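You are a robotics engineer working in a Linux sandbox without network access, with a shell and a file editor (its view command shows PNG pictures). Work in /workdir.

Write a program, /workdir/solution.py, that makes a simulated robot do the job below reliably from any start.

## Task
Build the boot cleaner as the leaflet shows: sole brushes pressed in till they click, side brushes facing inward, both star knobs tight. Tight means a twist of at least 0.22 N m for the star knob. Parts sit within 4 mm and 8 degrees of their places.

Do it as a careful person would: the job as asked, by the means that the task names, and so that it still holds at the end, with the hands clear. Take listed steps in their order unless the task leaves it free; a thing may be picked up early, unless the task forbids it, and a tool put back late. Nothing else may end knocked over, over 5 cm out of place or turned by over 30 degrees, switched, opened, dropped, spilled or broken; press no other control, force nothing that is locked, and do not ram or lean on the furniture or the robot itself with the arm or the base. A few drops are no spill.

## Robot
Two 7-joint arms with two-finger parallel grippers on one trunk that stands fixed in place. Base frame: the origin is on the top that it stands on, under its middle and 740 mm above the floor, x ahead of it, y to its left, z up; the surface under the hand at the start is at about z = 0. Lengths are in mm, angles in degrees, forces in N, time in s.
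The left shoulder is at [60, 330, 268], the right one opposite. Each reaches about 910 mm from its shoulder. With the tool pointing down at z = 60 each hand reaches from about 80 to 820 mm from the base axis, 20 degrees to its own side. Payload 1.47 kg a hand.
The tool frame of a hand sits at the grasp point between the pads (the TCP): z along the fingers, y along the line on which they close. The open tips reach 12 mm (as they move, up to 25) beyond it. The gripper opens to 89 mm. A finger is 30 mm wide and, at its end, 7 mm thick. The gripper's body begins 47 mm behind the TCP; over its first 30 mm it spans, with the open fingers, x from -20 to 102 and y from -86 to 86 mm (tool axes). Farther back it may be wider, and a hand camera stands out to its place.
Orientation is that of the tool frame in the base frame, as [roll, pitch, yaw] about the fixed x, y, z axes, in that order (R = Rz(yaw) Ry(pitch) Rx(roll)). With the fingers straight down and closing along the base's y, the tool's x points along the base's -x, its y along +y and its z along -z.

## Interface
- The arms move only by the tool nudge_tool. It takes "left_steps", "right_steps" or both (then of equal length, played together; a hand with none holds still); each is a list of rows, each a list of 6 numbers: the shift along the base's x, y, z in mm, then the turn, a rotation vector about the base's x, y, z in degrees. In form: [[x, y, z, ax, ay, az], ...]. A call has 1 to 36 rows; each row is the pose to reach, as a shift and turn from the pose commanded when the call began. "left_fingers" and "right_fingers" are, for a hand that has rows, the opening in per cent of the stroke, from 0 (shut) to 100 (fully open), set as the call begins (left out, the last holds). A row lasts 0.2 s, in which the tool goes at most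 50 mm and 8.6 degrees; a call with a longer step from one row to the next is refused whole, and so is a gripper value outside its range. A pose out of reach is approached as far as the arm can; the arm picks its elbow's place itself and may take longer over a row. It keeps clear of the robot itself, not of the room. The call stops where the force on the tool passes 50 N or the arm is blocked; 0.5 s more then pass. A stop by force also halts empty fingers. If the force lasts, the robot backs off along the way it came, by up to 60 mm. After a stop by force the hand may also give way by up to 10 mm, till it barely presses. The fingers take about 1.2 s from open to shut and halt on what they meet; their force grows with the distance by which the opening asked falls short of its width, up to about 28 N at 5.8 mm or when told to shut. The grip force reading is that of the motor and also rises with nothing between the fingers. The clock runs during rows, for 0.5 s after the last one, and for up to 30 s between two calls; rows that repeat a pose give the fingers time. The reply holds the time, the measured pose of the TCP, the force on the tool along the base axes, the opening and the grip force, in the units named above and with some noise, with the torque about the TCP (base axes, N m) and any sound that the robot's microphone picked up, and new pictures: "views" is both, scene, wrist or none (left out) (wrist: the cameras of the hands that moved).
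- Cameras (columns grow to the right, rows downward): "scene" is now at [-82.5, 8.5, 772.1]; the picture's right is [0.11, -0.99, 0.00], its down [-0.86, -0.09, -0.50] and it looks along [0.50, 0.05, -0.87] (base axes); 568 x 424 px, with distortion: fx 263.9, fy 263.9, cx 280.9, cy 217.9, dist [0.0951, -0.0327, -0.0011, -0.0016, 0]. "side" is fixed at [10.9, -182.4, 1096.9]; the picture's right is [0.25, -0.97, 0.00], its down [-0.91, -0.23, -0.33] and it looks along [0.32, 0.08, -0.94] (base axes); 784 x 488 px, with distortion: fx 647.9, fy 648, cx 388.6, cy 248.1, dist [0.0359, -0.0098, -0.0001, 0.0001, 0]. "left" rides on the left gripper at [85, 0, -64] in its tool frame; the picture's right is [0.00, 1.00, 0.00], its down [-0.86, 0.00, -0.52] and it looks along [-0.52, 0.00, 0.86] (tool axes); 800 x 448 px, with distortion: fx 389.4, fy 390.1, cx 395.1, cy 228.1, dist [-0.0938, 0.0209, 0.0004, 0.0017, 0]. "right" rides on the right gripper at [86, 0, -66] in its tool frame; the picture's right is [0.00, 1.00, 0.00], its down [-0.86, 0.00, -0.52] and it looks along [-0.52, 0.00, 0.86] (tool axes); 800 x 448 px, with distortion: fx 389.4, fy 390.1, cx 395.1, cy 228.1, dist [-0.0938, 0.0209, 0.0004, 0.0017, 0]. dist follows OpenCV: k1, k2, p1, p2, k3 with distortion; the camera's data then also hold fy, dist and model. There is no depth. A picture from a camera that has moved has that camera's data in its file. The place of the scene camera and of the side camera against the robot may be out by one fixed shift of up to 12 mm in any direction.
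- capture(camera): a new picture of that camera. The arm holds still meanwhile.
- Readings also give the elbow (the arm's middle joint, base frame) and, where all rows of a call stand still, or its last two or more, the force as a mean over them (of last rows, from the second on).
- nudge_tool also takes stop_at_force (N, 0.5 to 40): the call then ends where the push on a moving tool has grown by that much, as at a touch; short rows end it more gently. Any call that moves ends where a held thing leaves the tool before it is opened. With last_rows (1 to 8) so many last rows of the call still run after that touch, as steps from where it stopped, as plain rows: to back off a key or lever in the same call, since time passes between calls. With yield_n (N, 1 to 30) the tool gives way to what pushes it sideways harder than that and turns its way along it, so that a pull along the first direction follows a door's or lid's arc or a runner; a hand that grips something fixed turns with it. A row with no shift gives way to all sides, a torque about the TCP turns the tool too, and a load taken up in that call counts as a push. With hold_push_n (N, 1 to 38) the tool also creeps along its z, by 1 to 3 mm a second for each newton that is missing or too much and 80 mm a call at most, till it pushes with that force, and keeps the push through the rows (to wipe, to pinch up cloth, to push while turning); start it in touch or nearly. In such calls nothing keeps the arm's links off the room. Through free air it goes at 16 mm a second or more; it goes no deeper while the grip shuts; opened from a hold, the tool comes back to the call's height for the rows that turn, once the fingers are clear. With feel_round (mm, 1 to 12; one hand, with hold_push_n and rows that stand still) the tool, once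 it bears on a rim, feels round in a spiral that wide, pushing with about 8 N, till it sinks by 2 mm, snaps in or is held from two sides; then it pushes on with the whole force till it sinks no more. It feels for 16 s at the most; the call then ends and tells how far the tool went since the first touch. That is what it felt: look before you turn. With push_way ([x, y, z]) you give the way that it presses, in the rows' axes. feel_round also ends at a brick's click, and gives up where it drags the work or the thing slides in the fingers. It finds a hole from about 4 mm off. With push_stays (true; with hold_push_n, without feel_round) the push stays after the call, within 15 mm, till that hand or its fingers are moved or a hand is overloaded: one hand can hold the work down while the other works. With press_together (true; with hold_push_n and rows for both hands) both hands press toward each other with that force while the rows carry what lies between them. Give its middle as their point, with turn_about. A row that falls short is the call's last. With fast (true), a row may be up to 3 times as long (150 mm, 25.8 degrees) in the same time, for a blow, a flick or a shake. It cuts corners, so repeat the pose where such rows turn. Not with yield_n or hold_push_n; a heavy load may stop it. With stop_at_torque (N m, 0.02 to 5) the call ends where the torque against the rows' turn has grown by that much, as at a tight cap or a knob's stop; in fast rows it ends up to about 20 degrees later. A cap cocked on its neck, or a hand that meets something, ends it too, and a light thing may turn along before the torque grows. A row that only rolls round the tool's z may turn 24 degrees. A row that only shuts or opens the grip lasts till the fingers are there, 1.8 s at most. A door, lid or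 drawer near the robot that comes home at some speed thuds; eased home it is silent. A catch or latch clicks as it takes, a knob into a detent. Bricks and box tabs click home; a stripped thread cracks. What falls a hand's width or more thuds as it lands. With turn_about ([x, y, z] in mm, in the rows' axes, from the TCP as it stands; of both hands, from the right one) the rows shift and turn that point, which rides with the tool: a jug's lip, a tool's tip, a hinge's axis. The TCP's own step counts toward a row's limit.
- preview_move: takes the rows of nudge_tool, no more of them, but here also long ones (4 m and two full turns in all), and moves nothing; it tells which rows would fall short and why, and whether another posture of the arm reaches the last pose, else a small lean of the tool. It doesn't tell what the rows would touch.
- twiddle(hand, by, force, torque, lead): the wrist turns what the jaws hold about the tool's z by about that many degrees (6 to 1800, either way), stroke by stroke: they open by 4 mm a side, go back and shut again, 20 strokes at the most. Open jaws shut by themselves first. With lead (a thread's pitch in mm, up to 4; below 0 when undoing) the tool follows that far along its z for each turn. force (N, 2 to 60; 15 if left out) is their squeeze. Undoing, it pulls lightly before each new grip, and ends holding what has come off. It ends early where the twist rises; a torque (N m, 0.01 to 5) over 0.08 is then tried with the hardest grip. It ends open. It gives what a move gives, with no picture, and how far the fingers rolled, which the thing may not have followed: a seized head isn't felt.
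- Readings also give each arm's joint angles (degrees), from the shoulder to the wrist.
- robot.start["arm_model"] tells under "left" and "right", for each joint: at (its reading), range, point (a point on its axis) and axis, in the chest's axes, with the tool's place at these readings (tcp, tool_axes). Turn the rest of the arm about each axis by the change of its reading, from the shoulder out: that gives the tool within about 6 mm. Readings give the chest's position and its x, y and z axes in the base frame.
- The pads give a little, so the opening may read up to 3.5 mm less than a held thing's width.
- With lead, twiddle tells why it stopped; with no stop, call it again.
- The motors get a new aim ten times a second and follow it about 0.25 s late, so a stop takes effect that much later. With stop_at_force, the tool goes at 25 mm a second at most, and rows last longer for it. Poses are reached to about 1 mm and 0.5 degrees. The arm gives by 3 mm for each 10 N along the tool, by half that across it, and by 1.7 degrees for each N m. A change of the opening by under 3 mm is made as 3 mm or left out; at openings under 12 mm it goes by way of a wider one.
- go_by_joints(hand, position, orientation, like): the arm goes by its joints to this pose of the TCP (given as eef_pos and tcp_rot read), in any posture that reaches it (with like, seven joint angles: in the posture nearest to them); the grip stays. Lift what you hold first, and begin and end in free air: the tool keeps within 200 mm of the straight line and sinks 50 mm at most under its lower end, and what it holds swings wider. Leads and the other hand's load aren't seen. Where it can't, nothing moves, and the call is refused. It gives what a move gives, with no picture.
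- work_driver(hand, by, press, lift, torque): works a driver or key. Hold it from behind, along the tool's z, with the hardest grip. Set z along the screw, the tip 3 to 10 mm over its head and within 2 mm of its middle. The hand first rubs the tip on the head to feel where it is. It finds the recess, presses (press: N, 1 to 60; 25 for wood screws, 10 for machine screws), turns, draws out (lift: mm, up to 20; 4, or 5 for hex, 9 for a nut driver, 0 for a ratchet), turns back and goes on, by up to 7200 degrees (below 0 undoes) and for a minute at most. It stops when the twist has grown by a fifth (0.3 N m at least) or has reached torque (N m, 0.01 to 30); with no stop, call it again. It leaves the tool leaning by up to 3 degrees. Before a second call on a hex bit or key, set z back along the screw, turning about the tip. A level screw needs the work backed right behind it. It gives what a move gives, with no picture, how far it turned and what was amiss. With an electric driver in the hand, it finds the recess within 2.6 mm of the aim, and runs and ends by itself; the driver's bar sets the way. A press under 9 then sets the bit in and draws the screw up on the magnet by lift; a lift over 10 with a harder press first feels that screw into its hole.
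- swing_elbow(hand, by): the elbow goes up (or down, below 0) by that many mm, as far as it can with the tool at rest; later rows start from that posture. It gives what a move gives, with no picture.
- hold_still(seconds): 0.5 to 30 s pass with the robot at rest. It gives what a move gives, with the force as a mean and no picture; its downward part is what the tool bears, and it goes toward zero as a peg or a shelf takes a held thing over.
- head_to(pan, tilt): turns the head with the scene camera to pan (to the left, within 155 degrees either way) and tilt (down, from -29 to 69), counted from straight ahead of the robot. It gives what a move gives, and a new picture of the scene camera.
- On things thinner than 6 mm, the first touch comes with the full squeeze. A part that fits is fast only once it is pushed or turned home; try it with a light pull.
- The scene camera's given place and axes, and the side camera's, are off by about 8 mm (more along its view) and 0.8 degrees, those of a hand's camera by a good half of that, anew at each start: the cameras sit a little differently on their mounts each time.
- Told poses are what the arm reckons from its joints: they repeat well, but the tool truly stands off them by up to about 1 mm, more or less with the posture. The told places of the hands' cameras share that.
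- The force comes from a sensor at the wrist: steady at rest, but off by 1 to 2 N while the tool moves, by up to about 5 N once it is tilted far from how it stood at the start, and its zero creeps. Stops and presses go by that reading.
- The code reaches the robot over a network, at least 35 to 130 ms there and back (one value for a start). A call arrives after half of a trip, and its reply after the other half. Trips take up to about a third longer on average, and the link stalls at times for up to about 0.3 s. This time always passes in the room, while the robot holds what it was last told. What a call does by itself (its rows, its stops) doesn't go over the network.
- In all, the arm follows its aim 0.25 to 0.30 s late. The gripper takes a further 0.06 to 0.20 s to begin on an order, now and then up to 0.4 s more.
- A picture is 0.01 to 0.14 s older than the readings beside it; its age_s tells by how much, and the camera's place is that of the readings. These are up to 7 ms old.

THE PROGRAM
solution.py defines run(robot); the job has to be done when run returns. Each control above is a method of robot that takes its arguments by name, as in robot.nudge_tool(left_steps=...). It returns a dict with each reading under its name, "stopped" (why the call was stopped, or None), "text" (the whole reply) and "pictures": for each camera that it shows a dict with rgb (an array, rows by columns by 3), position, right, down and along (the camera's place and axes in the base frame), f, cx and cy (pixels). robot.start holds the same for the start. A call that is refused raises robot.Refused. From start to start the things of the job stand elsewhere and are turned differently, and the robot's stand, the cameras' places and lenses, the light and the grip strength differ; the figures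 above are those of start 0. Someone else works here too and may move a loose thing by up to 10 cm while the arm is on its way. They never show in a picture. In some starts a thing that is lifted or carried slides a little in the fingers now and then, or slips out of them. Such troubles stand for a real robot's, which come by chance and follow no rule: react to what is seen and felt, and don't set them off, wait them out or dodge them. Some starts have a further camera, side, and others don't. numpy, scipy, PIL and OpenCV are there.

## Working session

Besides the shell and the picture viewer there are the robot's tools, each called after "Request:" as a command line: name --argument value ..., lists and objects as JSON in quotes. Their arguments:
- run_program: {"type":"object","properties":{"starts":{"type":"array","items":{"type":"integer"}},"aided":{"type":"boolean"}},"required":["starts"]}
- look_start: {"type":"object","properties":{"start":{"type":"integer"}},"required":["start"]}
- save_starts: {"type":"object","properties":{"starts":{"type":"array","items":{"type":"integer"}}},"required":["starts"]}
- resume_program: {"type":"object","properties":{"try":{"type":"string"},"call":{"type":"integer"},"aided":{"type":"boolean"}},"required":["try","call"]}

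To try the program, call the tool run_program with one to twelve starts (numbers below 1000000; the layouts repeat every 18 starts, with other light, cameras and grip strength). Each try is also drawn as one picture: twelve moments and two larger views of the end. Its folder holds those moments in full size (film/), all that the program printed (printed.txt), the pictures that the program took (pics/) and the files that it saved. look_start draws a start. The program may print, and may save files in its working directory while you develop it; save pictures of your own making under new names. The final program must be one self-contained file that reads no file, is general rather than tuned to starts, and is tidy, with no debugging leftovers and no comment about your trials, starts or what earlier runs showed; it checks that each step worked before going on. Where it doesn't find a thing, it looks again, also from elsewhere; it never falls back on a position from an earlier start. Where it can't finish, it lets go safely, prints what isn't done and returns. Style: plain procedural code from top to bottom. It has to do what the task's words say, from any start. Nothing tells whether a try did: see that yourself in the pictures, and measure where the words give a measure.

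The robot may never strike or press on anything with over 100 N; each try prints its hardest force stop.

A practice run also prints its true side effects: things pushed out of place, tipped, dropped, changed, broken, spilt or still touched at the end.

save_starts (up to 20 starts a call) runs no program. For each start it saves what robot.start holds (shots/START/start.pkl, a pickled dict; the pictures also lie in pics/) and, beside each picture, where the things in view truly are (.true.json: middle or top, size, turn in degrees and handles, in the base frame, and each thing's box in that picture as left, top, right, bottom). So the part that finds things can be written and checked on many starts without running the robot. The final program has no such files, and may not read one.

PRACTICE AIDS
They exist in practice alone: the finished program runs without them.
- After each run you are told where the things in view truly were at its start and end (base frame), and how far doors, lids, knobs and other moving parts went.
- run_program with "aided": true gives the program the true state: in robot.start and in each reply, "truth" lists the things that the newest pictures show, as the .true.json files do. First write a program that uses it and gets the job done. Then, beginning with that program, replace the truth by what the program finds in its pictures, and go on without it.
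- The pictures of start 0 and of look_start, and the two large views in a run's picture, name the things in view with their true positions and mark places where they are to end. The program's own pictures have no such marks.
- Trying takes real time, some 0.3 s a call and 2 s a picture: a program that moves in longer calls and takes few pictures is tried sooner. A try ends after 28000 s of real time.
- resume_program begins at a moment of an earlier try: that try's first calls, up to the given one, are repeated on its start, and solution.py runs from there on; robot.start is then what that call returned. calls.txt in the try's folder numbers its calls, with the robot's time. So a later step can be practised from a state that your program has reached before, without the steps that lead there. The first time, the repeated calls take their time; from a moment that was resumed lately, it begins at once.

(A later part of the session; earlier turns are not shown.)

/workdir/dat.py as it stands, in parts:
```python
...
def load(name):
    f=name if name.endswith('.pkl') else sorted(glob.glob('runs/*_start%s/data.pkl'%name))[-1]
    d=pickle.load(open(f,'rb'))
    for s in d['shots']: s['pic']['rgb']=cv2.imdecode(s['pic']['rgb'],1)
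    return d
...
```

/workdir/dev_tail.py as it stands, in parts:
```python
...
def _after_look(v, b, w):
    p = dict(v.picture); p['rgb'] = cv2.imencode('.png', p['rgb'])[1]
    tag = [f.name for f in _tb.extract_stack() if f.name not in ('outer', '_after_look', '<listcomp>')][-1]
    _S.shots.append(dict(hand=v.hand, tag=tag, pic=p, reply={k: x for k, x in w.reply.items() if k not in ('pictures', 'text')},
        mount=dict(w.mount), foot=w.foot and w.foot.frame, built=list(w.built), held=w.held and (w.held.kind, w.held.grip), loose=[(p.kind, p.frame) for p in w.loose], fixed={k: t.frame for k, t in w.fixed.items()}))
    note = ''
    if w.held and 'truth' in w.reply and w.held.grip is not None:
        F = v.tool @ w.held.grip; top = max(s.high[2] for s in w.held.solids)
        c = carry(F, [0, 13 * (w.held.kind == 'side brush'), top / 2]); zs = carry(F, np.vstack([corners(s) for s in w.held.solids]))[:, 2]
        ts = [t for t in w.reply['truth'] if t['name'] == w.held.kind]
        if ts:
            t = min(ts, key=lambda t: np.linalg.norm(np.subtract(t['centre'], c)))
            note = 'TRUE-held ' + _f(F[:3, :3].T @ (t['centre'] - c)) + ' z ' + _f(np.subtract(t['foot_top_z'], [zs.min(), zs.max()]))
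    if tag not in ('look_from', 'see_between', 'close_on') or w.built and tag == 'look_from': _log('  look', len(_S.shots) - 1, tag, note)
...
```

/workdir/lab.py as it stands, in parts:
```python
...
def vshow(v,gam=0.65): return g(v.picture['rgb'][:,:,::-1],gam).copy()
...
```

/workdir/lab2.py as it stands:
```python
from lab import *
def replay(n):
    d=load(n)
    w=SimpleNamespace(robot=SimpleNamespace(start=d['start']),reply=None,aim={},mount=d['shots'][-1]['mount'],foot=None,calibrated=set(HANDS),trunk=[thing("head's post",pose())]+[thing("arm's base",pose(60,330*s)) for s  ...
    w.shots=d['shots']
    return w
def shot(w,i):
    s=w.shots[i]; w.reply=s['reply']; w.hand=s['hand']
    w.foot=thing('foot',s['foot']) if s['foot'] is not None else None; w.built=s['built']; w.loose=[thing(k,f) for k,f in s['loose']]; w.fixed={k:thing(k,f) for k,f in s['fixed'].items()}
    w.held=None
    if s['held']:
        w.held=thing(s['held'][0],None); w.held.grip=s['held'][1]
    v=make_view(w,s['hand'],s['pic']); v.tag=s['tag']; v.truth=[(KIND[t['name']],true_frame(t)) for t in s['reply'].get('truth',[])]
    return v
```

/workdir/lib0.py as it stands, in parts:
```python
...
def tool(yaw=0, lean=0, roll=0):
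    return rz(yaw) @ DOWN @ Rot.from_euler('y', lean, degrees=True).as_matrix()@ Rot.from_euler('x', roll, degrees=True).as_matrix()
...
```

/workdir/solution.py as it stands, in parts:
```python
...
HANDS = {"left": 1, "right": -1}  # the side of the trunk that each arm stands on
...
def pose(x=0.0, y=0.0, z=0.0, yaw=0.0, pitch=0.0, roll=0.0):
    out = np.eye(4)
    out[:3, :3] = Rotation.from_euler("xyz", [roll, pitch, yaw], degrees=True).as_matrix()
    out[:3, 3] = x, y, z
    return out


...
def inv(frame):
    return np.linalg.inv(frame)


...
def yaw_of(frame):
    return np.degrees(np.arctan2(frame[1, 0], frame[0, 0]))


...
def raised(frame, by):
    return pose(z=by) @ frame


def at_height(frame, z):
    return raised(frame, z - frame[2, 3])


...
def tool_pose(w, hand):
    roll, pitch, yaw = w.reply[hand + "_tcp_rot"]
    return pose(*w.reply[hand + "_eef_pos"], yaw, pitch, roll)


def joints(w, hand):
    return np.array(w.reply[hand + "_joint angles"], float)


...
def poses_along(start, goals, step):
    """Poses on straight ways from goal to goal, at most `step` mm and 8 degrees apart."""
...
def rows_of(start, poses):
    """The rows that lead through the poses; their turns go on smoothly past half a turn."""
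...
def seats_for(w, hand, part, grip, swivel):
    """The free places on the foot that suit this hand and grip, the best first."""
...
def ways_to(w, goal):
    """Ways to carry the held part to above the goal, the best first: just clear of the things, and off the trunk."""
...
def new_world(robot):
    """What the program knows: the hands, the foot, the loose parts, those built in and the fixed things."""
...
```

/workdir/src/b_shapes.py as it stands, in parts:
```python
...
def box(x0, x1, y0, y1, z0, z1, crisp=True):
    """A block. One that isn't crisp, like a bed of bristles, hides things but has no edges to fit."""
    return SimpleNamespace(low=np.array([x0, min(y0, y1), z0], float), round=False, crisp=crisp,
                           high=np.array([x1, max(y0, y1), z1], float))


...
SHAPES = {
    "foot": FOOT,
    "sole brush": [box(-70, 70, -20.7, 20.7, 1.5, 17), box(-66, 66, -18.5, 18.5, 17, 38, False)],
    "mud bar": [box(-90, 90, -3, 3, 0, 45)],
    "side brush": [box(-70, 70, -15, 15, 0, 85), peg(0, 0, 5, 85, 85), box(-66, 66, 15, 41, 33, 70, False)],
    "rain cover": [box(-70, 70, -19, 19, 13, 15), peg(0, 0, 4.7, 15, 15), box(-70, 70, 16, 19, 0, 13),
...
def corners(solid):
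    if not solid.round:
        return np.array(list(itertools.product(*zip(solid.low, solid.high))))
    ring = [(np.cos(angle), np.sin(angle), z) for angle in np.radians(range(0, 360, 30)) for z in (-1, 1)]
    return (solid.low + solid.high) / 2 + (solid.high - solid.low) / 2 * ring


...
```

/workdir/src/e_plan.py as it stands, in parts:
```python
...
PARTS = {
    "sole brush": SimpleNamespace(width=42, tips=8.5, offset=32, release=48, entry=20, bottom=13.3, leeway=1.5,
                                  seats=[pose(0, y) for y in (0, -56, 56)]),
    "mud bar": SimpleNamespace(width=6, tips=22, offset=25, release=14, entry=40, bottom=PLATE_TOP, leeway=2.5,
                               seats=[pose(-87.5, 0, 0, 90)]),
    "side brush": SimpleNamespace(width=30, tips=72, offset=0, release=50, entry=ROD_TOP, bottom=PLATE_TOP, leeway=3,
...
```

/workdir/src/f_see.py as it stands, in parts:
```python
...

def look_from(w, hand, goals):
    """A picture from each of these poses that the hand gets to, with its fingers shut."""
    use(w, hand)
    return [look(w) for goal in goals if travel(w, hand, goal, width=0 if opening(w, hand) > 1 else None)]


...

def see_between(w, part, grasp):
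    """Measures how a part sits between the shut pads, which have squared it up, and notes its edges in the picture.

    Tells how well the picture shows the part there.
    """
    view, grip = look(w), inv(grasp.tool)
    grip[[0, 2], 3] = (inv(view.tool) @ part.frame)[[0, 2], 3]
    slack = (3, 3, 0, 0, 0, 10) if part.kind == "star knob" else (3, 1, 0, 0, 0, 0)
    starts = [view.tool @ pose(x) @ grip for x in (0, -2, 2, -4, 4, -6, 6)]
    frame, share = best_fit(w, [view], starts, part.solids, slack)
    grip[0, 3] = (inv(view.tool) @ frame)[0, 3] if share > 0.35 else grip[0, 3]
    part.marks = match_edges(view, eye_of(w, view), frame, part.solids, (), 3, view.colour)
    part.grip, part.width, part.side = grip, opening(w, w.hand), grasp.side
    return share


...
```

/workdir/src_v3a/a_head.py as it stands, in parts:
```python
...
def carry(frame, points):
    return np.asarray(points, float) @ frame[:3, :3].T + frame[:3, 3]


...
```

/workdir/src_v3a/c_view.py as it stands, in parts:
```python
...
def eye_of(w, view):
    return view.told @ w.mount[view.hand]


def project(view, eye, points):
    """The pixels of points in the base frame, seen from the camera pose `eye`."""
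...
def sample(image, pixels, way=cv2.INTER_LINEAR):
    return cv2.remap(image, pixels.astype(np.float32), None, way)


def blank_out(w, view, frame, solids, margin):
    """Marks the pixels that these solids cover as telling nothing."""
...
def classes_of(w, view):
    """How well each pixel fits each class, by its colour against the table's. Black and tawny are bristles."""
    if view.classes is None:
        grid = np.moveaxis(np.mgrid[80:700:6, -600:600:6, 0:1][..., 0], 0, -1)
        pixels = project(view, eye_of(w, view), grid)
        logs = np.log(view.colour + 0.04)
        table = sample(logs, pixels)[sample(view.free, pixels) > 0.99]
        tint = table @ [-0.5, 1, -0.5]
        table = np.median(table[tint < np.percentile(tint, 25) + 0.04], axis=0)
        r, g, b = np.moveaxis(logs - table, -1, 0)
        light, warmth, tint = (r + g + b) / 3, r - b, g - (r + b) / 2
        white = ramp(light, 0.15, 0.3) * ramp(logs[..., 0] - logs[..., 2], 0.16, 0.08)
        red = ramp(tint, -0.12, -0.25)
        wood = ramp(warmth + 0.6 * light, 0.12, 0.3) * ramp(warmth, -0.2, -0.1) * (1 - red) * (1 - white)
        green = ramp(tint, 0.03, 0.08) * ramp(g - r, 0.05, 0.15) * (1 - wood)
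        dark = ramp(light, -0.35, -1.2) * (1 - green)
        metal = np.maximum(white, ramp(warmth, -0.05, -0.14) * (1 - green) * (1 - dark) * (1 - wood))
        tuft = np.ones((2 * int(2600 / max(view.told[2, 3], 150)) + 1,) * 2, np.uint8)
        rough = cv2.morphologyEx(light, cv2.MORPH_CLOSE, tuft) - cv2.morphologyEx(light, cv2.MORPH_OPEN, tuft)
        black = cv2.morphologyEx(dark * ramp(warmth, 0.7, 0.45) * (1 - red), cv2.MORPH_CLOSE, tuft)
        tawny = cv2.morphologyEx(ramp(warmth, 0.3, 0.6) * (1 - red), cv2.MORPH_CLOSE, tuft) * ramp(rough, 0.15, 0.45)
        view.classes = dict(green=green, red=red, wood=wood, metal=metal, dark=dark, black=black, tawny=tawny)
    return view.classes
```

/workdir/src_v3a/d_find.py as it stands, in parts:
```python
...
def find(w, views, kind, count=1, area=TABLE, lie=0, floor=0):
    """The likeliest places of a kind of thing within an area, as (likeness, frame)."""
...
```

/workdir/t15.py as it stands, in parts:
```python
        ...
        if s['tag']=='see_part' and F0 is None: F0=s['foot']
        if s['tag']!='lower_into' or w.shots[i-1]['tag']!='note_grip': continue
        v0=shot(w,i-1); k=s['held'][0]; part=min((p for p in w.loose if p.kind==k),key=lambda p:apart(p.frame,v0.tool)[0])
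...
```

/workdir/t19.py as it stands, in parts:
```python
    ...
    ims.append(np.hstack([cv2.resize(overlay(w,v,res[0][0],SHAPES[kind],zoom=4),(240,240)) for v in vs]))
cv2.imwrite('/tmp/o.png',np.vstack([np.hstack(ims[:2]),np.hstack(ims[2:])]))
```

```bash
cd /workdir; awk '$1>140' runs/022_start35/log.txt | grep -v "^ *[0-9.]* state" | cut -c1-130 | tail -60; grep -h "grip_holds" -B1 runs/022_start3*/log.txt | grep -v "^--" | paste - - | awk '{$1="";$2="";$3="";$4="";$5=""; print}' | cut -c1-110
```

```text
 243.5   see_part True [0.2 0.4 0.0 0.0 0.0 -0.2] 0.98
 251.4  close_on True [-1.5 0.0 -0.0 0.0 0.0 0.0] 0.69
 263.4   haul True [397 -21 95]
 263.4   look 34 build_in TRUE-held [0.3 -0.2 -5.7] z [-14.0 2.2]
 263.4   grip_holds True 54:1.6 17:0.8
 263.4   see_foot True [0.1 0.7 0.0 0.0 0.0 0.0] 0.58
 265.7     reply r [397.9 -21.0 55.9] err [1 -0 10] F [-0 -0 -0] o 42.0 F  u 23.7
 267.8   look 35 lower_into TRUE-held [-0.0 -0.7 -5.4] z [-12.7 1.5]
 267.8   grip_holds True 54:1.0 17:0.9
 268.8     reply r [396.4 -20.5 55.5] err [1 0 9] F [2 -0 -1] o 42.0 F  u 23.1
 271.8     reply r [397.1 -20.6 53.2] err [-2 0 7] F [-0 -0 -0] o 42.0 F  u 21.7
 274.1   look 36 lower_into TRUE-held [-0.4 0.1 -5.3] z [-11.2 0.1]
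 274.1   grip_holds True 54:0.9 17:0.9
 275.1     reply r [396.7 -19.9 54.3] err [1 -0 8] F [-0 -1 -1] o 42.0 F  u 21.9
 278.2     reply r [396.3 -21.4 54.4] err [0 1 8] F [0 0 -1] o 42.0 F  u 21.9
 280.5   look 37 lower_into TRUE-held [0.3 -0.1 -4.4] z [-10.4 0.1]
 280.5   grip_holds True 54:0.9 17:0.7
 281.5     reply r [397.7 -20.1 52.2] err [-0 -1 6] F [-0 -1 -1] o 42.0 F  u 20.1
 285.0     reply r [398.1 -21.3 50.9] err [0 1 5] F [-0 -0 -1] o 42.0 F  u 19.0
 287.7   look 38 lower_into TRUE-held [0.1 -0.5 -3.4] z [-8.4 -0.8]
 287.7   grip_holds True 54:1.1 17:0.5
 288.6     reply r [395.6 -19.9 56.9] err [1 -0 11] F [0 -0 -0] o 42.0 F  u 24.5
 291.9     reply r [393.3 -21.9 53.4] err [-1 0 7] F [-0 -0 -1] o 42.0 F  u 21.4
 294.2   look 39 lower_into TRUE-held [0.8 -0.3 -2.1] z [-4.4 -1.4]
 294.2   grip_holds True 54:1.7 17:0.4
 295.3     reply r [399.0 -19.9 50.0] err [-1 -0 4] F [-1 -1 -0] o 42.0 F  u 17.6
 298.9     reply r [400.8 -21.3 52.0] err [1 1 6] F [-0 -0 0] o 42.0 F  u 19.7
 301.3   look 40 lower_into TRUE-held [-0.1 -0.3 -1.6] z [-3.9 -0.7]
 301.3   grip_holds True 54:1.6 17:0.4
 302.5     reply r [393.0 -21.3 52.6] err [-0 -1 6] F [0 -0 -0] o 42.0 F  u 20.7
 306.0     reply r [400.9 -19.9 52.2] err [0 1 6] F [-0 -0 0] o 42.0 F  u 19.8
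 308.5   look 41 lower_into TRUE-held [0.7 -0.8 -1.6] z [-3.5 -1.1]
 308.5   grip_holds True 54:1.4 17:0.3
 309.4     reply r [397.6 -19.8 50.4] err [1 -2 4] F [0 -2 -2] o 42.0 F  u 18.3
 313.0     reply r [397.0 -21.8 51.0] err [-0 2 5] F [0 -0 -1] o 42.0 F  u 18.9
 315.7   look 42 lower_into TRUE-held [0.9 -0.9 -1.1] z [-2.4 -1.3]
 315.7   grip_holds True 54:1.9 17:0.3
 316.7     reply r [395.4 -18.8 51.9] err [0 -1 6] F [0 -0 0] o 42.0 F  u 19.8
 319.9     reply r [394.7 -23.1 52.5] err [-1 0 6] F [-0 1 -1] o 42.0 F  u 20.3
 322.5   look 43 lower_into TRUE-held [0.7 -0.2 -1.5] z [-2.7 -0.7]
 322.5   grip_holds True 54:2.1 17:0.4
 323.7     reply r [399.2 -17.8 52.5] err [0 0 6] F [-1 -0 0] o 42.0 F  u 20.1
 327.0     reply r [398.7 -23.1 52.5] err [-0 0 6] F [-0 -0 0] o 42.0 F  u 20.4
 329.5   look 44 lower_into TRUE-held [0.9 -0.5 -1.3] z [-3.5 -0.7]
 329.5   grip_holds True 54:2.0 17:0.3
 330.6     reply r [392.7 -20.8 51.6] err [0 -1 5] F [-0 -0 -1] o 42.0 F  u 19.5
 334.1     reply r [392.6 -21.4 50.5] err [-0 1 4] F [-0 0 -1] o 42.0 F  u 18.4
 336.8   look 45 lower_into TRUE-held [1.1 -0.5 -0.3] z [-3.6 0.5]
 336.8   grip_holds True 54:2.5 17:0.3
 338.0     reply r [401.6 -19.4 52.9] err [0 0 7] F [-0 -0 0] o 42.0 F  u 20.6
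 341.0     reply r [401.9 -22.0 52.9] err [0 0 7] F [-1 -1 1] o 42.0 F  u 20.6
 343.5   look 46 lower_into TRUE-held [1.2 -0.2 -0.4] z [-2.7 0.5]
 343.5   grip_holds True 54:2.1 17:0.3
 343.5  lower_into False 25.4 [0 -56]
 343.5 PUT DOWN
 343.5 put_down RAISED Trouble the sole brush can't be brought to a free spot
 343.5 PUT DOWN
 343.5 put_down RAISED Trouble the sole brush can't be brought to a free spot
 343.5     reply r [401.6 -21.8 52.5] err [-0 0 32] F [-0 -0 -1] o 42.0 F  u 20.3
 371.1     reply r [401.7 -24.7 51.5] err [0 -3 -1] F [-0 -4 -1] o 57.6   
     [0.3 -0.2 -0.1] z [-1.4 0.8] 125.2 grip_holds True 52:0.4 15:0.2
     [1.6 0.4 0.7] z [-0.6 0.6] 163.8 grip_holds True 52:0.5 15:0.5
     [0.9 -0.8 0.4] z [-0.7 0.1] 200.2 grip_holds True 52:0.2 15:0.1
     [-2.3 -0.9 0.8] z [0.5 1.1] 233.2 grip_holds False 10:0.1 47:3.5
     [-1.6 -0.2 -0.1] z [-1.6 -0.1] 122.4 grip_holds True 55:1.2 16:0.3
     [-1.5 0.2 0.3] z [-2.2 0.3] 127.4 grip_holds True 55:0.9 16:0.1
     [-1.3 0.2 -2.3] z [-7.7 1.6] 261.7 grip_holds False 55:4.6 16:1.3
     [-0.7 -0.1 0.3] z [-1.9 0.1] 297.3 grip_holds True 54:0.7 17:0.1
     [-0.2 0.3 -2.1] z [-7.3 0.6] 415.5 grip_holds False 55:2.8 16:1.1
     [0.1 -0.3 -0.4] z [-1.9 -0.4] 150.1 grip_holds True 56:0.5 17:0.1
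     [-2.0 -0.4 0.0] z [-2.4 -0.1] 186.3 grip_holds True 56:0.4 17:1.5
     [-2.0 -0.4 -0.3] z [-1.6 0.4] 191.6 grip_holds True 56:0.6 17:1.3
     [-1.4 0.2 -0.7] z [-1.8 -0.0] 198.7 grip_holds True 56:0.5 17:1.2
     [0.1 0.4 -0.2] z [-1.7 -0.2] 248.8 grip_holds True 53:0.6 16:0.1
     [0.3 0.2 0.0] z [0.7 0.4] 285.7 grip_holds True 10:0.6 50:0.2
     [-0.1 0.1 -0.2] z [0.5 0.1] 317.3 grip_holds True 52:0.2 74:0.1
     [0.8 -0.1 -3.8] z [-4.2 -4.4] 356.9 grip_holds False 65:3.2 63:3.1
     [-0.8 0.6 -0.2] z [-1.6 -0.3] 130.0 grip_holds True 58:1.0 16:0.3
     [-0.4 0.3 0.4] z [-1.1 0.4] 170.5 grip_holds True 58:0.2 16:0.3
     [-0.8 0.5 0.7] z [-0.8 0.7] 175.8 grip_holds True 58:1.6 16:0.2
     [1.6 0.2 -0.3] z [-1.6 -0.4] 126.5 grip_holds True 51:0.7 15:0.1
     [-0.8 0.0 -2.7] z [-9.1 2.1] 165.0 grip_holds True 51:1.0 15:0.4
     [-1.5 0.1 -3.0] z [-8.3 0.9] 169.9 grip_holds True 51:1.6 15:0.4
     [-0.6 0.1 -2.1] z [-9.0 2.4] 176.5 grip_holds False 51:3.4 15:0.4
     [2.0 -0.4 -0.2] z [-1.4 0.5] 210.2 grip_holds True 51:0.1 15:0.1
     [2.2 -0.8 -0.2] z [-1.5 0.6] 215.5 grip_holds True 51:0.2 15:0.1
     [0.3 -0.2 -5.7] z [-14.0 2.2] 263.4 grip_holds True 54:1.6 17:0.8
     [-0.0 -0.7 -5.4] z [-12.7 1.5] 267.8 grip_holds True 54:1.0 17:0.9
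     [-0.4 0.1 -5.3] z [-11.2 0.1] 274.1 grip_holds True 54:0.9 17:0.9
     [0.3 -0.1 -4.4] z [-10.4 0.1] 280.5 grip_holds True 54:0.9 17:0.7
     [0.1 -0.5 -3.4] z [-8.4 -0.8] 287.7 grip_holds True 54:1.1 17:0.5
     [0.8 -0.3 -2.1] z [-4.4 -1.4] 294.2 grip_holds True 54:1.7 17:0.4
     [-0.1 -0.3 -1.6] z [-3.9 -0.7] 301.3 grip_holds True 54:1.6 17:0.4
     [0.7 -0.8 -1.6] z [-3.5 -1.1] 308.5 grip_holds True 54:1.4 17:0.3
     [0.9 -0.9 -1.1] z [-2.4 -1.3] 315.7 grip_holds True 54:1.9 17:0.3
     [0.7 -0.2 -1.5] z [-2.7 -0.7] 322.5 grip_holds True 54:2.1 17:0.4
     [0.9 -0.5 -1.3] z [-3.5 -0.7] 329.5 grip_holds True 54:2.0 17:0.3
     [1.1 -0.5 -0.3] z [-3.6 0.5] 336.8 grip_holds True 54:2.5 17:0.3
     [1.2 -0.2 -0.4] z [-2.7 0.5] 343.5 grip_holds True 54:2.1 17:0.3
     [0.7 -0.3 0.3] z [-1.2 0.3] 121.6 grip_holds True 55:0.7 17:0.1
     [0.9 -0.3 0.1] z [-1.4 0.1] 126.8 grip_holds True 55:0.5 17:0.2
     [1.1 -0.2 -0.1] z [-1.5 -0.3] 133.5 grip_holds True 55:0.5 17:0.2
     [-0.6 -0.5 0.1] z [-1.2 -0.0] 165.0 grip_holds True 52:0.8 16:0.1
     [0.3 -0.2 0.2] z [-1.1 0.1] 209.5 grip_holds True 54:0.3 14:0.1
     [0.3 0.2 0.3] z [-0.2 -0.3] 242.4 grip_holds True 10:0.2 28:0.4
     [-0.6 0.5 -5.5] z [-6.0 -5.0] 268.2 grip_holds False 53:3.6 76:3.4
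     [0.9 0.4 -2.8] z [-3.2 -3.4] 293.8 grip_holds False 53:2.9 76:2.2
     [0.9 0.2 0.4] z [0.0 0.8] 318.8 grip_holds True 53:0.1 76:0.1
     [0.2 -0.0 -0.0] z [-0.5 0.5] 352.1 grip_holds True 55:0.1 71:0.1
     [0.9 -1.2 0.1] z [-1.4 1.6] 358.2 grip_holds True 55:1.0 71:0.4
     [0.6 -0.2 0.7] z [0.6 1.0] 364.3 grip_holds True 55:1.2 71:0.7
     [-0.1 0.2 0.2] z [0.2 -0.8] 394.9 grip_holds True 91:0.6 66:0.3
     [-0.0 0.4 0.2] z [0.2 -0.8] 399.0 grip_holds True 91:0.6 66:0.3
     [-0.2 -0.4 0.2] z [-0.1 0.5] 405.5 grip_holds True 91:0.7 66:0.2
     [-1.0 0.5 0.4] z [0.1 0.7] 441.5 grip_holds True 89:0.3 74:0.2
     [0.0 0.5 0.2] z [-0.1 0.4] 476.3 grip_holds True 67:0.3 26:0.3
     [0.2 -0.2 0.5] z [0.3 0.8] 664.7 grip_holds True 73:0.7 28:0.8
     [0.2 -0.4 -2.9] z [-8.3 1.9] 120.8 grip_holds False 53:3.6 15:0.4
```

```bash
cd /workdir; awk '$2>=204 && $2<=213' runs/022_start33/calls.txt | head -12; grep -h "PLAN.* -\?168 " runs/022*/log.txt | cut -c1-100;  grep -h -A7 "PLAN.*168)" runs/01[5678]*/log.txt | grep -v "look\|see_part\|grip_holds" | cut -c1-130 | head -70
cat > dbg_tail.py <<'EOF'

import pickle
def resume_world(robot,name,state):
    d=pickle.load(open('/workdir/runs/%s/data.pkl'%name,'rb'))
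    robot.start.setdefault('arm_model',d['start']['arm_model'])
    w=new_world(robot); vars(w).update(pickle.loads(d['states'][state][1]))
    w.reply=robot.hold_still(seconds=0.5); w.aim={h:tool_pose(w,h) for h in HANDS}
    return w,d
def run(robot):
    w,d=resume_world(robot,'022_start33',2)
    w.hand='left'; w.swivel=168; T=w.aim['left']; print(joints(w,'left'),T[:3,3],yaw_of(T))
    part=[p for p in w.loose if p.kind=='sole brush'][0]; part.grip=inv(T)@part.frame; part.width=42; w.held=part
    def pv(name,*goals):
        rows=rows_of(T,poses_along(T,goals,30)); rows=rows[::-(len(rows)//36+1)][::-1]
        t=robot.preview_move(left_steps=rows)['text']; print(name,len(rows),t[:500] if 'fall short' in t else 'ok')
    for place in seats_for(w,'left',part,part.grip,168):
        g=w.foot.frame@at_height(place,63)@inv(part.grip); P=ways_to(w,g)[0]
        print([ (*t[:3,3].round(),round(yaw_of(t))) for t in P[::4]])
        pv('seat',*P,g)
    U=raised(T,30)
    pv('up',U); pv('up100',raised(T,100)); pv('out',U,pose(100,60)@U); pv('fwd',U,pose(150,0)@U); pv('in',U,pose(150,-150)@U); pv('in2',U,pose(150,-300)@U)
EOF
cat src/*.py dbg_tail.py > solution.py
```

```text
129 204.4 s nudge_tool
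130 204.5 s capture
131 205.3 s preview_move
132 210.5 s nudge_tool
133 212.4 s nudge_tool
134 212.5 s capture
135 212.8 s preview_move
136 212.8 s preview_move
137 212.8 s preview_move
138 212.9 s preview_move
139 212.9 s preview_move
140 213.0 s preview_move
 212.7 PLAN sole brush [222 -352 0] tilt 0 right -168 w 66 side 0 direct
 146.4 PLAN sole brush [423 310 0] tilt 0 left -168 w 66 side 0 direct
 193.3 PLAN sole brush [221 436 0] tilt 0 left 168 w 66 side 0 direct
 228.8 PLAN sole brush [183 -255 0] tilt 0 right -168 w 48 side 0 direct
 374.0 PLAN rain cover [67 157 0] tilt 0 left 168 w 62 side 0 direct
 412.8 PLAN rain cover [238 -346 0] tilt 0 right 168 w 62 side 0 direct
 193.7 PLAN sole brush [376 372 0] tilt 0 ('left', 100, 168) w 66 side 0 direct
 208.8  close_on True [0.3 1.3 0.2 -0.0 0.0 0.0] 0.78
 208.8   reach False left [347 -3 96] z [46 130 46 46 56 97 97 97 99 98 98 98 98 137 96]
 208.8   reach False left [347 -3 96] z [115 130 115 62 47 96 96 96 97 98 98 98 98 137 96]
 208.8   reach False left [347 -3 96] z [46 46 46 46 65 155 155 155 155 155 149 98 98 137 96]
 208.8   reach False left [347 -3 96] z [130 130 115 98 98 47 96 96 96 97 98 98 98 137 96]
--
 558.0 PLAN rain cover [212 -311 0] tilt 0 ('right', 20, 168) w 62 side 0 direct
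 572.5  close_on True [-0.0 -0.3 -0.4 0.0 -0.0 0.0] 0.77
 572.5   reach True right [309 -54 142] z [43 44 46 52 66 68 67 69 68 67 65 64 62 68 158 157 157 156 153 152 151]
 583.8   see_foot True [1.1 1.6 -1.0 0.0 0.0 0.3] 0.86
--
 164.4 PLAN sole brush [361 298 0] tilt 0 ('left', 40, 168) w 66 side 0 direct
 180.0  close_on True [-0.5 0.6 -0.4 0.0 0.0 -0.0] 0.95
 180.0   reach True left [380 99 96] z [46 46 65 65 155 155 155 155 155 155 155 155 137]
 187.9   see_foot True [0.2 0.6 0.1 0.0 0.0 0.0] 0.72
--
 202.1 PLAN sole brush [222 -353 0] tilt 0 ('right', 40, -168) w 66 side 0 direct
 228.5  close_on True [-1.1 0.1 0.2 -0.0 -0.0 0.0] 0.81
 228.5   reach True right [378 -12 95] z [46 61 62 63 64 65 57 50 107 123 128 130 132 133 131 130 128 127 161 160 159 157 156 137]
 241.4   see_foot True [0.2 0.7 -0.6 0.0 0.0 0.0] 0.74
--
 614.5 PLAN star knob [110 -116 0] tilt 0 ('right', 40, -168) w 59.5 side 0 direct
 621.7   travel False right [110 -116 141]
 621.7 PLAN star knob [110 -116 0] tilt 0 ('right', 30, 168) w 59.5 side 0 direct
 633.5   reach False right [110 -115 31] z [56]
 633.5  close_on False  0.89
 633.5 PLAN star knob [110 -115 0] tilt 0 ('left', 100, 0) w 59.5 side 0 direct
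--
 159.5 PLAN sole brush [423 310 0] tilt 0 ('left', 40, 168) w 66 side 0 direct
 174.6  close_on True [0.9 -1.1 -0.1 -0.0 -0.0 -0.0] 0.91
 174.6   reach True left [387 133 96] z [116 116 116 56 65 65 97 97 97 97 98 137]
 182.2   see_foot True [-0.4 -1.4 -0.2 0.0 0.0 -0.2] 0.73
--
 195.9 PLAN sole brush [221 436 0] tilt 0 ('left', 40, 168) w 66 side 0 direct
 210.2  close_on True [-0.0 1.0 -0.1 0.0 -0.0 -0.0] 0.92
 210.2   reach False left [398 18 95] z [46 47 47 47 47 47 62 153 155 155 98 98 137 95]
 210.2   reach False left [398 18 95] z [46 47 47 47 47 47 63 154 155 155 155 98 137 95]
 210.2   reach False left [398 18 95] z [46 47 47 47 47 47 117 117 117 154 154 98 137 95]
 210.2   reach False left [398 18 95] z [46 47 47 47 47 47 83 155 156 156 149 98 137 95]
--
 292.2 PLAN side brush [246 292 0] tilt 0 ('left', 20, 168) w 54 side 0 direct
 310.2  close_on True [-0.2 -0.3 -0.2 -0.0 -0.0 -0.0] 0.98
 310.2   reach True left [370 139 224] z [113 115 118 120 122 122 122 122 122 120 134 192 222 224]
 317.7   see_foot True [2.8 -2.1 -0.8 0.0 0.0 -0.5] 0.56
--
 411.6 PLAN rain cover [207 -311 0] tilt 0 ('right', 70, 168) w 62 side 0 direct
 429.5  close_on True [0.1 0.0 -0.3 0.0 0.0 -0.0] 0.75
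 429.5   reach True right [371 -77 142] z [44 47 49 50 50 83 140 152 151]
 435.1   see_foot True [-0.9 0.4 -0.1 0.0 0.0 -0.2] 0.94
--
 614.4 PLAN sole brush [183 -255 0] tilt 0 ('right', 40, 168) w 52 side 0 direct
 633.2  close_on True [0.4 -0.2 0.2 -0.0 0.0 0.0] 0.92
 633.2   reach True right [395 -21 95] z [46 58 57 55 51 79 80 92 94 97 102 102 105 104 104 104 103 136 136]
 633.2     reply r [202.6 -38.7 92.9] err [-179 -22 -44] F [-1 -0 -0] o 17.2  the held thing left the tool; the commanded pose   u
 637.3 take_reply RAISED Lost slipped in the fingers
--
1035.5 PLAN rain cover [241 334 0] tilt 0 ('left', 20, 168) w 62 side 0 direct
1050.2  close_on True [3.7 -0.6 0.2 0.0 0.0 -0.0] 0.71
1050.2   reach False left [361 -73 142] z [44 47 50 52 53 54 54 61 87 118 147 151 142]
1050.2   reach False left [361 -73 142] z [44 47 50 134 138 138 138 136 119 120 148 151 142]
1050.2   reach False left [361 -73 142] z [44 47 50 136 144 145 147 147 144 122 149 151 142]
1050.2   reach False left [361 -73 142] z [44 47 133 143 149 152 154 152 133 132 150 151 142]
--
 231.3 PLAN sole brush [249 -345 0] tilt 0 ('right', 100, 168) w 66 side 0 direct
 250.8  close_on True [0.3 -0.0 0.3 0.0 -0.0 -0.0] 0.91
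 250.8   reach False right [407 2 95] z [46 61 96 129 131 132 132 154 155 155 95]
 250.8   reach False right [407 2 95] z [46 61 114 130 132 132 147 155 155 155 95]
 250.8   reach False right [407 2 95] z [46 61 114 130 132 132 132 156 156 155 95]
 250.8   reach False right [407 2 95] z [46 61 61 128 187 221 223 225 192 155 95]
```

Request:
resume_program --try "022_start33" --call 134

```text
start 33: the program ran to its end; ended at 214 s after 9 calls; force stops 0; side effects: boot sole2 is still touched; picture: runs/023_start33/film.png
truly, at the start (base frame, mm): boot cleaner foot middle [356.0, 71.0, 55.0], turned -85.0 degrees; side brush middle [557.0, 244.0, 43.0], turned -169.0 degrees; rain cover middle [144.0, -197.0, 8.0], turned -151.0 degrees; side brush middle [442.0, -309.0, 43.0], turned -15.0 degrees; rain cover middle [167.0, 30.0, 8.0], turned 50.0 degrees; mud bar middle [511.0, 44.0, 29.0], turned -92.0 degrees; sole brush middle [426.0, 308.0, 19.0], turned -106.0 degrees; sole brush middle [224.0, 434.0, 19.0], turned -43.0 degrees; sole brush middle [324.0, -138.0, 19.0], turned 91.0 degrees; star knob middle [211.0, 135.0, 12.0], turned 118.0 degrees; star knob middle [279.0, -341.0, 12.0], turned -100.0 degrees; boot cleaner leaflet middle [637.0, -290.0, 133.0], turned -84.0 degrees; slotted rest middle [511.0, 44.0, 9.0], turned -92.0 degrees
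truly, at the end (base frame, mm): boot cleaner foot middle [356.0, 71.0, 55.0], turned -85.0 degrees; side brush middle [557.0, 244.0, 43.0], turned -169.0 degrees; rain cover middle [144.0, -197.0, 8.0], turned -151.0 degrees; side brush middle [442.0, -309.0, 43.0], turned -15.0 degrees; rain cover middle [167.0, 30.0, 8.0], turned 50.0 degrees; mud bar middle [511.0, 44.0, 29.0], turned -92.0 degrees; sole brush middle [358.0, 128.0, 31.0], turned 95.0 degrees; sole brush middle [223.0, 434.0, 19.0], turned -44.0 degrees; sole brush middle [363.0, 72.0, 31.0], turned -85.0 degrees; star knob middle [211.0, 135.0, 12.0], turned 118.0 degrees; star knob middle [279.0, -341.0, 12.0], turned -100.0 degrees
[  78.8  -16.6 -101.9  151.5  145.2  -29.5 -126. ] [244.7 457.3  32.2] 46.3
[(np.float64(245.0), np.float64(457.0), np.float64(46.0), 46), (np.float64(314.0), np.float64(426.0), np.float64(47.0), 40), (np.float64(373.0), np.float64(373.0), np.float64(47.0), 33), (np.float64(414.0), np.float64(303.0), np.float64(62.0), 27), (np.float64(436.0), np.float64(221.0), np.float64(155.0), 20), (np.float64(435.0), np.float64(131.0), np.float64(154.0), 14), (np.float64(409.0), np.float64(40.0), np.float64(148.0), 7)]
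seat 31 left hand would fall short: row 29, 30, 31 (row 29: joint 1 at its end (1 is at the shoulder); short by 14.0 mm and 1.0 degrees; another posture of the arm reaches the last pose)
[(np.float64(245.0), np.float64(457.0), np.float64(46.0), 46), (np.float64(332.0), np.float64(423.0), np.float64(47.0), 69), (np.float64(400.0), np.float64(366.0), np.float64(47.0), 93), (np.float64(437.0), np.float64(291.0), np.float64(61.0), 116), (np.float64(439.0), np.float64(203.0), np.float64(113.0), 139), (np.float64(404.0), np.float64(108.0), np.float64(113.0), 162), (np.float64(336.0), np.float64(16.0), np.float64(137.0), -174)]
seat 29 left hand would fall short: row 27, 28, 29 (row 27: joint 1 at its end (1 is at the shoulder); short by 8.0 mm and 1.0 degrees; another posture of the arm reaches the last pose)
up 1 ok
up100 4 ok
out 5 ok
fwd 6 ok
in 9 ok
in2 13 ok
```

```bash
cd /workdir; grep "parts\|calib" runs/022_start36/log.txt; cat > t22.py <<'EOF'
from lab2 import *
import sys
w=replay('runs/022_start36/data.pkl')
vs=[shot(w,i) for i,s in enumerate(w.shots) if s['tag']=='look_from' and i<30]
print(len(vs), w.fixed['leaflet'].frame[:2,3], yaw_of(w.fixed['leaflet'].frame))
for blank in (0,1):
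    if blank:
        for v in vs: blank_out(w,v,w.fixed['leaflet'].frame,SHAPES['leaflet'],3)
    for k in ('leaflet','side brush','star knob'):
        print(k,[('%.2f'%s,f[:2,3].round(),round(yaw_of(f))) for s,f in find(w,vs,k,3)])
xs,ys=np.arange(0,800,1.5),np.arange(-660,660,1.5)
grid=np.stack(np.meshgrid(xs,ys,[10],indexing='ij'),-1)[:,:,0]; tot=wt=0
for v in vs:
    eye=eye_of(w,v); px=project(v,eye,grid); we=(sample(v.free,px)*(eye[2,3]/np.linalg.norm(grid-eye[:3,3],axis=2))**8)[...,None]
    tot=tot+we*sample(vshow(v).astype(np.float32),px); wt=wt+we
cv2.imwrite('/tmp/o.png',(tot/(wt+1e-6))[::-1,::-1].clip(0,255).astype(np.uint8))
EOF
python3 t22.py
```

```text
  54.2 calib right [6.1 -3.1 -1.9 -0.1 0.8 -0.2] [379.3 58.3 -4.4] 0.85
  72.0 calib left [-3.2 -0.8 2.7 -0.3 0.0 -0.1] [378.4 60.2 -4.5] 0.81
  72.0 parts False sole[250 -342 160] sole[307 292 10] sole[450 452 77] mud [545 21 88] side[339 -165 -180] rain[319 -250 4] rain[157 -6 151] star[179 -149 -19] star[596 213 0]
 136.5 parts False sole[249 -343 162] sole[307 292 10] sole[450 452 77] mud [546 21 88] side[339 -165 180] rain[318 -250 4] rain[157 -6 151] star[179 -149 -20] star[595 213 -1]
30 [ 565. -325.] 0.0
leaflet [('0.72', array([ 570., -330.]), 0), ('0.51', array([ 475., -260.]), -68), ('0.44', array([ 190., -165.]), -140)]
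side brush [('0.68', array([ 340., -164.]), 180), ('0.23', array([ 310., -200.]), -32), ('0.21', array([ 36., 380.]), 164)]
star knob [('0.99', array([ 182., -146.]), 0), ('0.99', array([594., 212.]), 0), ('0.19', array([ 28., 292.]), 0)]
leaflet [('0.44', array([ 190., -165.]), -140), ('0.40', array([295., -65.]), 40), ('0.39', array([ 480., -260.]), -68)]
side brush [('0.68', array([ 340., -164.]), 180), ('0.23', array([ 310., -200.]), -32), ('0.21', array([ 36., 380.]), 164)]
star knob [('0.99', array([ 182., -146.]), 0), ('0.99', array([594., 212.]), 0), ('0.29', array([ 714., -626.]), 0)]
```

View /tmp/o.png

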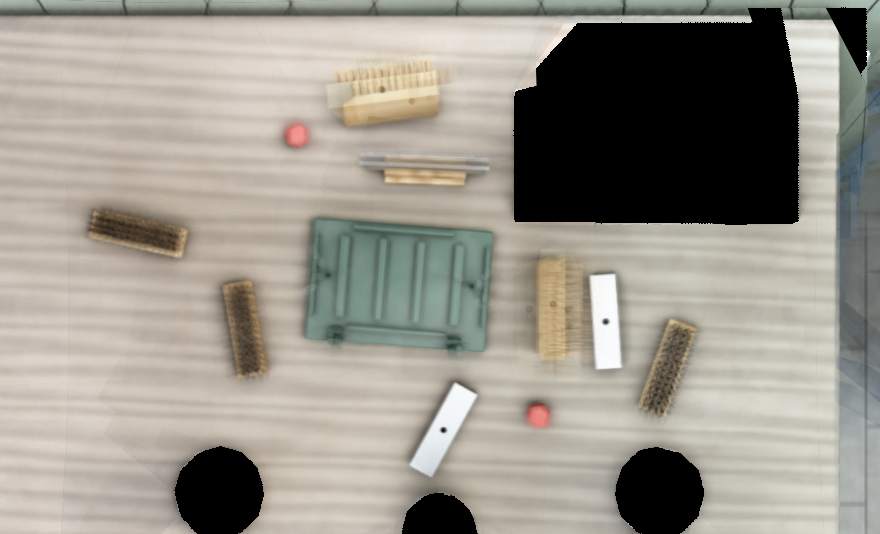

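```bash
cd /workdir; cat >> t22.py <<'EOF'
ims=[]
P=np.array([[640,74,85.]])
best=sorted(vs,key=lambda v:np.linalg.norm(eye_of(w,v)[:2,3]-P[0,:2]))
for v in best:
    uv=project(v,eye_of(w,v),P)[0].astype(int)
    if not(60<uv[0]<740 and 30<uv[1]<420) or len(ims)>=4: continue
    c=classes_of(w,v); 
    cl=(np.dstack([c['metal'],c['wood'],c['tawny']])*255).astype(np.uint8)
    crop=lambda im:cv2.getRectSubPix(im,(300,220),(float(uv[0]),float(uv[1])))
    ims.append(np.vstack([crop(v.picture['rgb'][:,:,::-1].copy()),crop(cl)]))
    q=project(v,eye_of(w,v),np.array([[638,110,85.],[700,200,0]])).astype(int); print(v.hand,[ (v.colour[b,a]*255).round() for a,b in q if 0<=a<800 and 0<=b<448])
cv2.imwrite('/tmp/o.png',np.hstack(ims))
EOF
python3 t22.py | tail -4
```

```text
left [array([255., 255., 232.], dtype=float32), array([229., 212., 195.], dtype=float32)]
right [array([255., 253., 223.], dtype=float32), array([188., 188., 177.], dtype=float32)]
left [array([254., 254., 241.], dtype=float32), array([214., 197., 185.], dtype=float32)]
left [array([253., 253., 226.], dtype=float32), array([229., 211., 196.], dtype=float32)]
```

View /tmp/o.png

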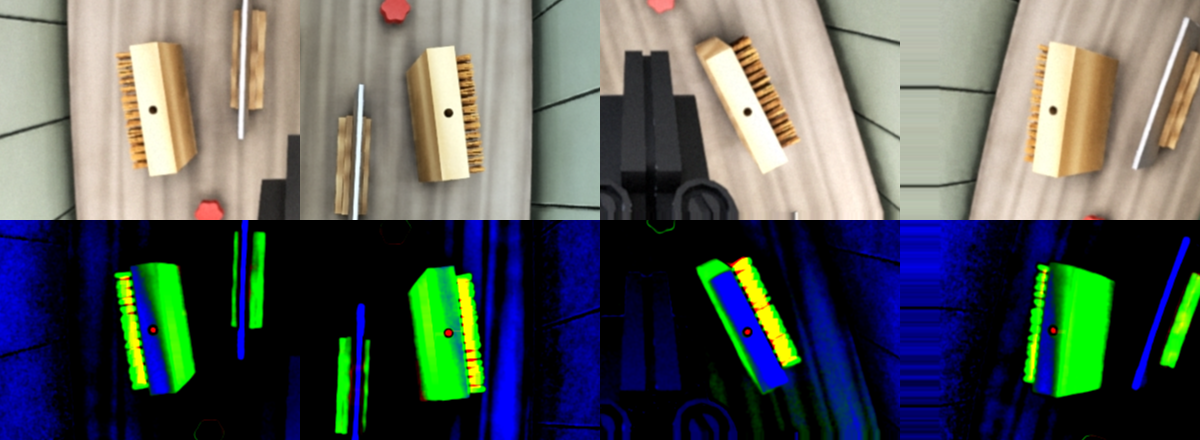

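```bash
cd /workdir; python3 - <<'EOF'
def sub(path, old, new, count=1):
    s=open(path).read(); assert old in s,(path,old); open(path,'w').write(s.replace(old,new,count))
sub('src/c_view.py','view.classes = dict(green=green, red=red, wood=wood, metal=metal, dark=dark, black=black, tawny=tawny)','view.classes = dict(green=green, red=red, wood=np.maximum(wood, white), metal=metal, dark=dark, black=black,\n                            tawny=tawny)')
sub('src/c_view.py','''"""How well each pixel fits each class, by its colour against the table's. Black and tawny are bristles."""''','''"""How well each pixel fits each class, by its colour against the table's.

    Black and tawny are bristles. In strong light both wood and metal come out white.
    """''')
EOF
cat > t23.py <<'EOF'
from lab2 import *
import sys,glob
# survey regression: weakest true and strongest false likeness per kind
for p in sys.argv[1:]:
    try: w=replay(p+'/data.pkl')
    except Exception as e: continue
    idx=[i for i,s in enumerate(w.shots[:20]) if s['tag']=='look_from']
    if len(idx)<18 or len(w.shots)<21: continue
    vs=[shot(w,i) for i in idx]; shot(w,20)
    truth={}
    for v in vs:
        for k,T in v.truth:
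            if not any(np.linalg.norm(T[:2,3]-U[:2,3])<15 for U in truth.setdefault(k,[])): truth[k].append(T)
    if not truth:
        for k,f in w.shots[20]['loose']: truth.setdefault(k,[]).append(f)
    lf=find(w,vs,'leaflet',2); out=['leaf %.2f/%.2f'%(lf[0][0],lf[1][0])]
    for v in vs: blank_out(w,v,lf[0][1],SHAPES['leaflet'],3)
    for k,d in PARTS.items():
        F=find(w,vs,'rest' if k=='mud bar' else k,len(d.seats)+1)
        ok=[any(np.linalg.norm(f[:2,3]-U[:2,3])<22 for U in truth.get(k,[])) for s,f in F]
        out.append('%s %s/%.2f'%(k[:4],'%.2f'%min([s for (s,f),o in zip(F,ok) if o]) if sum(ok)>=len(d.seats) else 'MISS',max([s for (s,f),o in zip(F,ok) if not o],default=0)))
    print(p[5:],' '.join(out),flush=True)
EOF
(python3 t23.py runs/022_start3[0-3] runs/016_start{19,20,22,23} > /tmp/a.txt &  python3 t23.py runs/022_start3[5-8] runs/018_start34 runs/016_start2[6-9] > /tmp/b.txt; wait); cat /tmp/a.txt /tmp/b.txt
```

```text
022_start30 leaf 0.73/0.56 sole 0.79/0.49 mud  0.67/0.29 side 0.88/0.31 rain 0.77/0.20 star 0.99/0.24
022_start31 leaf 0.74/0.44 sole 0.85/0.43 mud  0.74/0.28 side 0.85/0.31 rain 0.89/0.21 star 0.96/0.24
022_start32 leaf 0.77/0.48 sole 0.84/0.42 mud  0.68/0.26 side 0.78/0.37 rain 0.92/0.21 star 0.99/0.24
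022_start33 leaf 0.78/0.49 sole 0.83/0.42 mud  0.67/0.29 side 0.85/0.33 rain 0.88/0.23 star 0.99/0.24
022_start35 leaf 0.77/0.43 sole 0.77/0.38 mud  0.69/0.39 side 0.79/0.30 rain 0.80/0.26 star 0.99/0.24
022_start36 leaf 0.71/0.52 sole 0.77/0.42 mud  0.68/0.30 side 0.31/0.31 rain 0.89/0.21 star 0.99/0.24
022_start37 leaf 0.72/0.56 sole 0.76/0.56 mud  0.72/0.25 side 0.70/0.29 rain 0.60/0.18 star 0.99/0.24
022_start38 leaf 0.73/0.42 sole 0.76/0.29 mud  0.75/0.35 side 0.56/0.27 rain 0.59/0.15 star 0.92/0.24
018_start34 leaf 0.73/0.47 sole 0.79/0.49 mud  0.68/0.27 side 0.72/0.34 rain 0.70/0.22 star 0.99/0.25
```

```bash
cd /workdir; cat > t24.py <<'EOF'
from lab2 import *
import sys,glob
def grain(view):
    grey=np.log(view.colour.mean(axis=2)+0.04)
    return grey-cv2.GaussianBlur(grey,(0,0),4)
for p in sorted(glob.glob('runs/022_*')+glob.glob('runs/018_*')):
    w=replay(p+'/data.pkl'); ref=None; out=[]
    for i,s in enumerate(w.shots):
        if s['tag'] in('see_between','note_grip'): ref=i
        if s['tag'] in('build_in','lower_into') and s['held'] and s['held'][0]=='sole brush':
            a=shot(w,ref); v=shot(w,i); grip=w.held.grip
            free=a.free.copy(); blank_out(w,a,a.tool@grip,[box(-62,62,-15,15,37,38)],1); mask=(free>0)&(a.free==0)
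            mask[:6]=mask[-6:]=0
            A,B=grain(a),grain(v)
            best=max(np.corrcoef(A[mask],np.roll(B,(dy,dx),(0,1))[mask])[0,1] for dy in range(-2,3) for dx in range(-2,3))
            F=v.tool@grip; zs=carry(F,np.vstack([corners(q) for q in SHAPES['sole brush']]))[:,2]
            ts=[t for t in s['reply'].get('truth',[]) if t['name']=='sole brush']
            if not ts: continue
            t=min(ts,key=lambda t:np.linalg.norm(t['centre']-carry(F,[0,0,19])))
            out.append('%.2f(%.0f,t%d)'%(best,t['foot_top_z'][0]-zs.min(),t['tilt']))
    print(p[5:],mask.sum(),' '.join(out))
EOF
python3 t24.py
```

```text
018_start30 16265 0.85(-1,t0) 0.84(-2,t0) 0.82(-2,t1) 0.67(-1,t0) 0.63(-2,t0) 0.74(-2,t0)
018_start31 15363 0.82(-1,t0) 0.81(-2,t1) 0.63(-1,t0) 0.61(-1,t0)
018_start32 14799 0.85(-2,t0) 0.66(-1,t0) 0.84(-1,t0)
018_start33 16144 0.60(-2,t0) 0.61(-2,t0) 0.58(-2,t0)
018_start34 17777 0.67(-1,t0) 0.78(-1,t0) 0.64(-1,t0) 0.90(-2,t0)
018_start35 14801 0.81(-1,t0) 0.67(-2,t0) 0.85(-1,t0) 0.64(-1,t0)
018_start36 14032 0.83(-1,t0) 0.90(-2,t0)
018_start37 15966 0.86(-1,t0) 0.51(-8,t3) 0.59(-7,t2) 0.86(-2,t0)
022_start30 16468 0.85(-1,t0) 0.65(-1,t0) 0.83(-1,t0)
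022_start31 15330 0.84(-2,t0) 0.87(-2,t0) 0.19(-8,t3) 0.82(-2,t0) 0.51(-7,t3)
022_start32 14720 0.86(-2,t0) 0.89(-2,t0) 0.90(-2,t0) 0.89(-2,t0) 0.84(-2,t0)
022_start33 15615 0.65(-2,t0) 0.59(-1,t0) 0.59(-1,t0)
022_start35 13973 0.79(-2,t0) 0.27(-9,t4) 0.27(-8,t4) 0.27(-9,t4) 0.75(-1,t0) 0.75(-1,t0) 0.18(-14,t6) 0.20(-13,t5) 0.24(-11,t4) 0.24(-10,t4) 0.28(-8,t3) 0.60(-4,t1) 0.56(-4,t1) 0.61(-4,t1) 0.57(-2,t0) 0.54(-3,t0) 0.57(-3,t1) 0.40(-4,t1) 0.44(-3,t1)
022_start36 13973 
022_start37 16348 0.87(-1,t0) 0.87(-1,t0) 0.86(-1,t0) 0.94(-1,t0) 0.88(-1,t0)
022_start38 18567 0.30(-8,t4)
```

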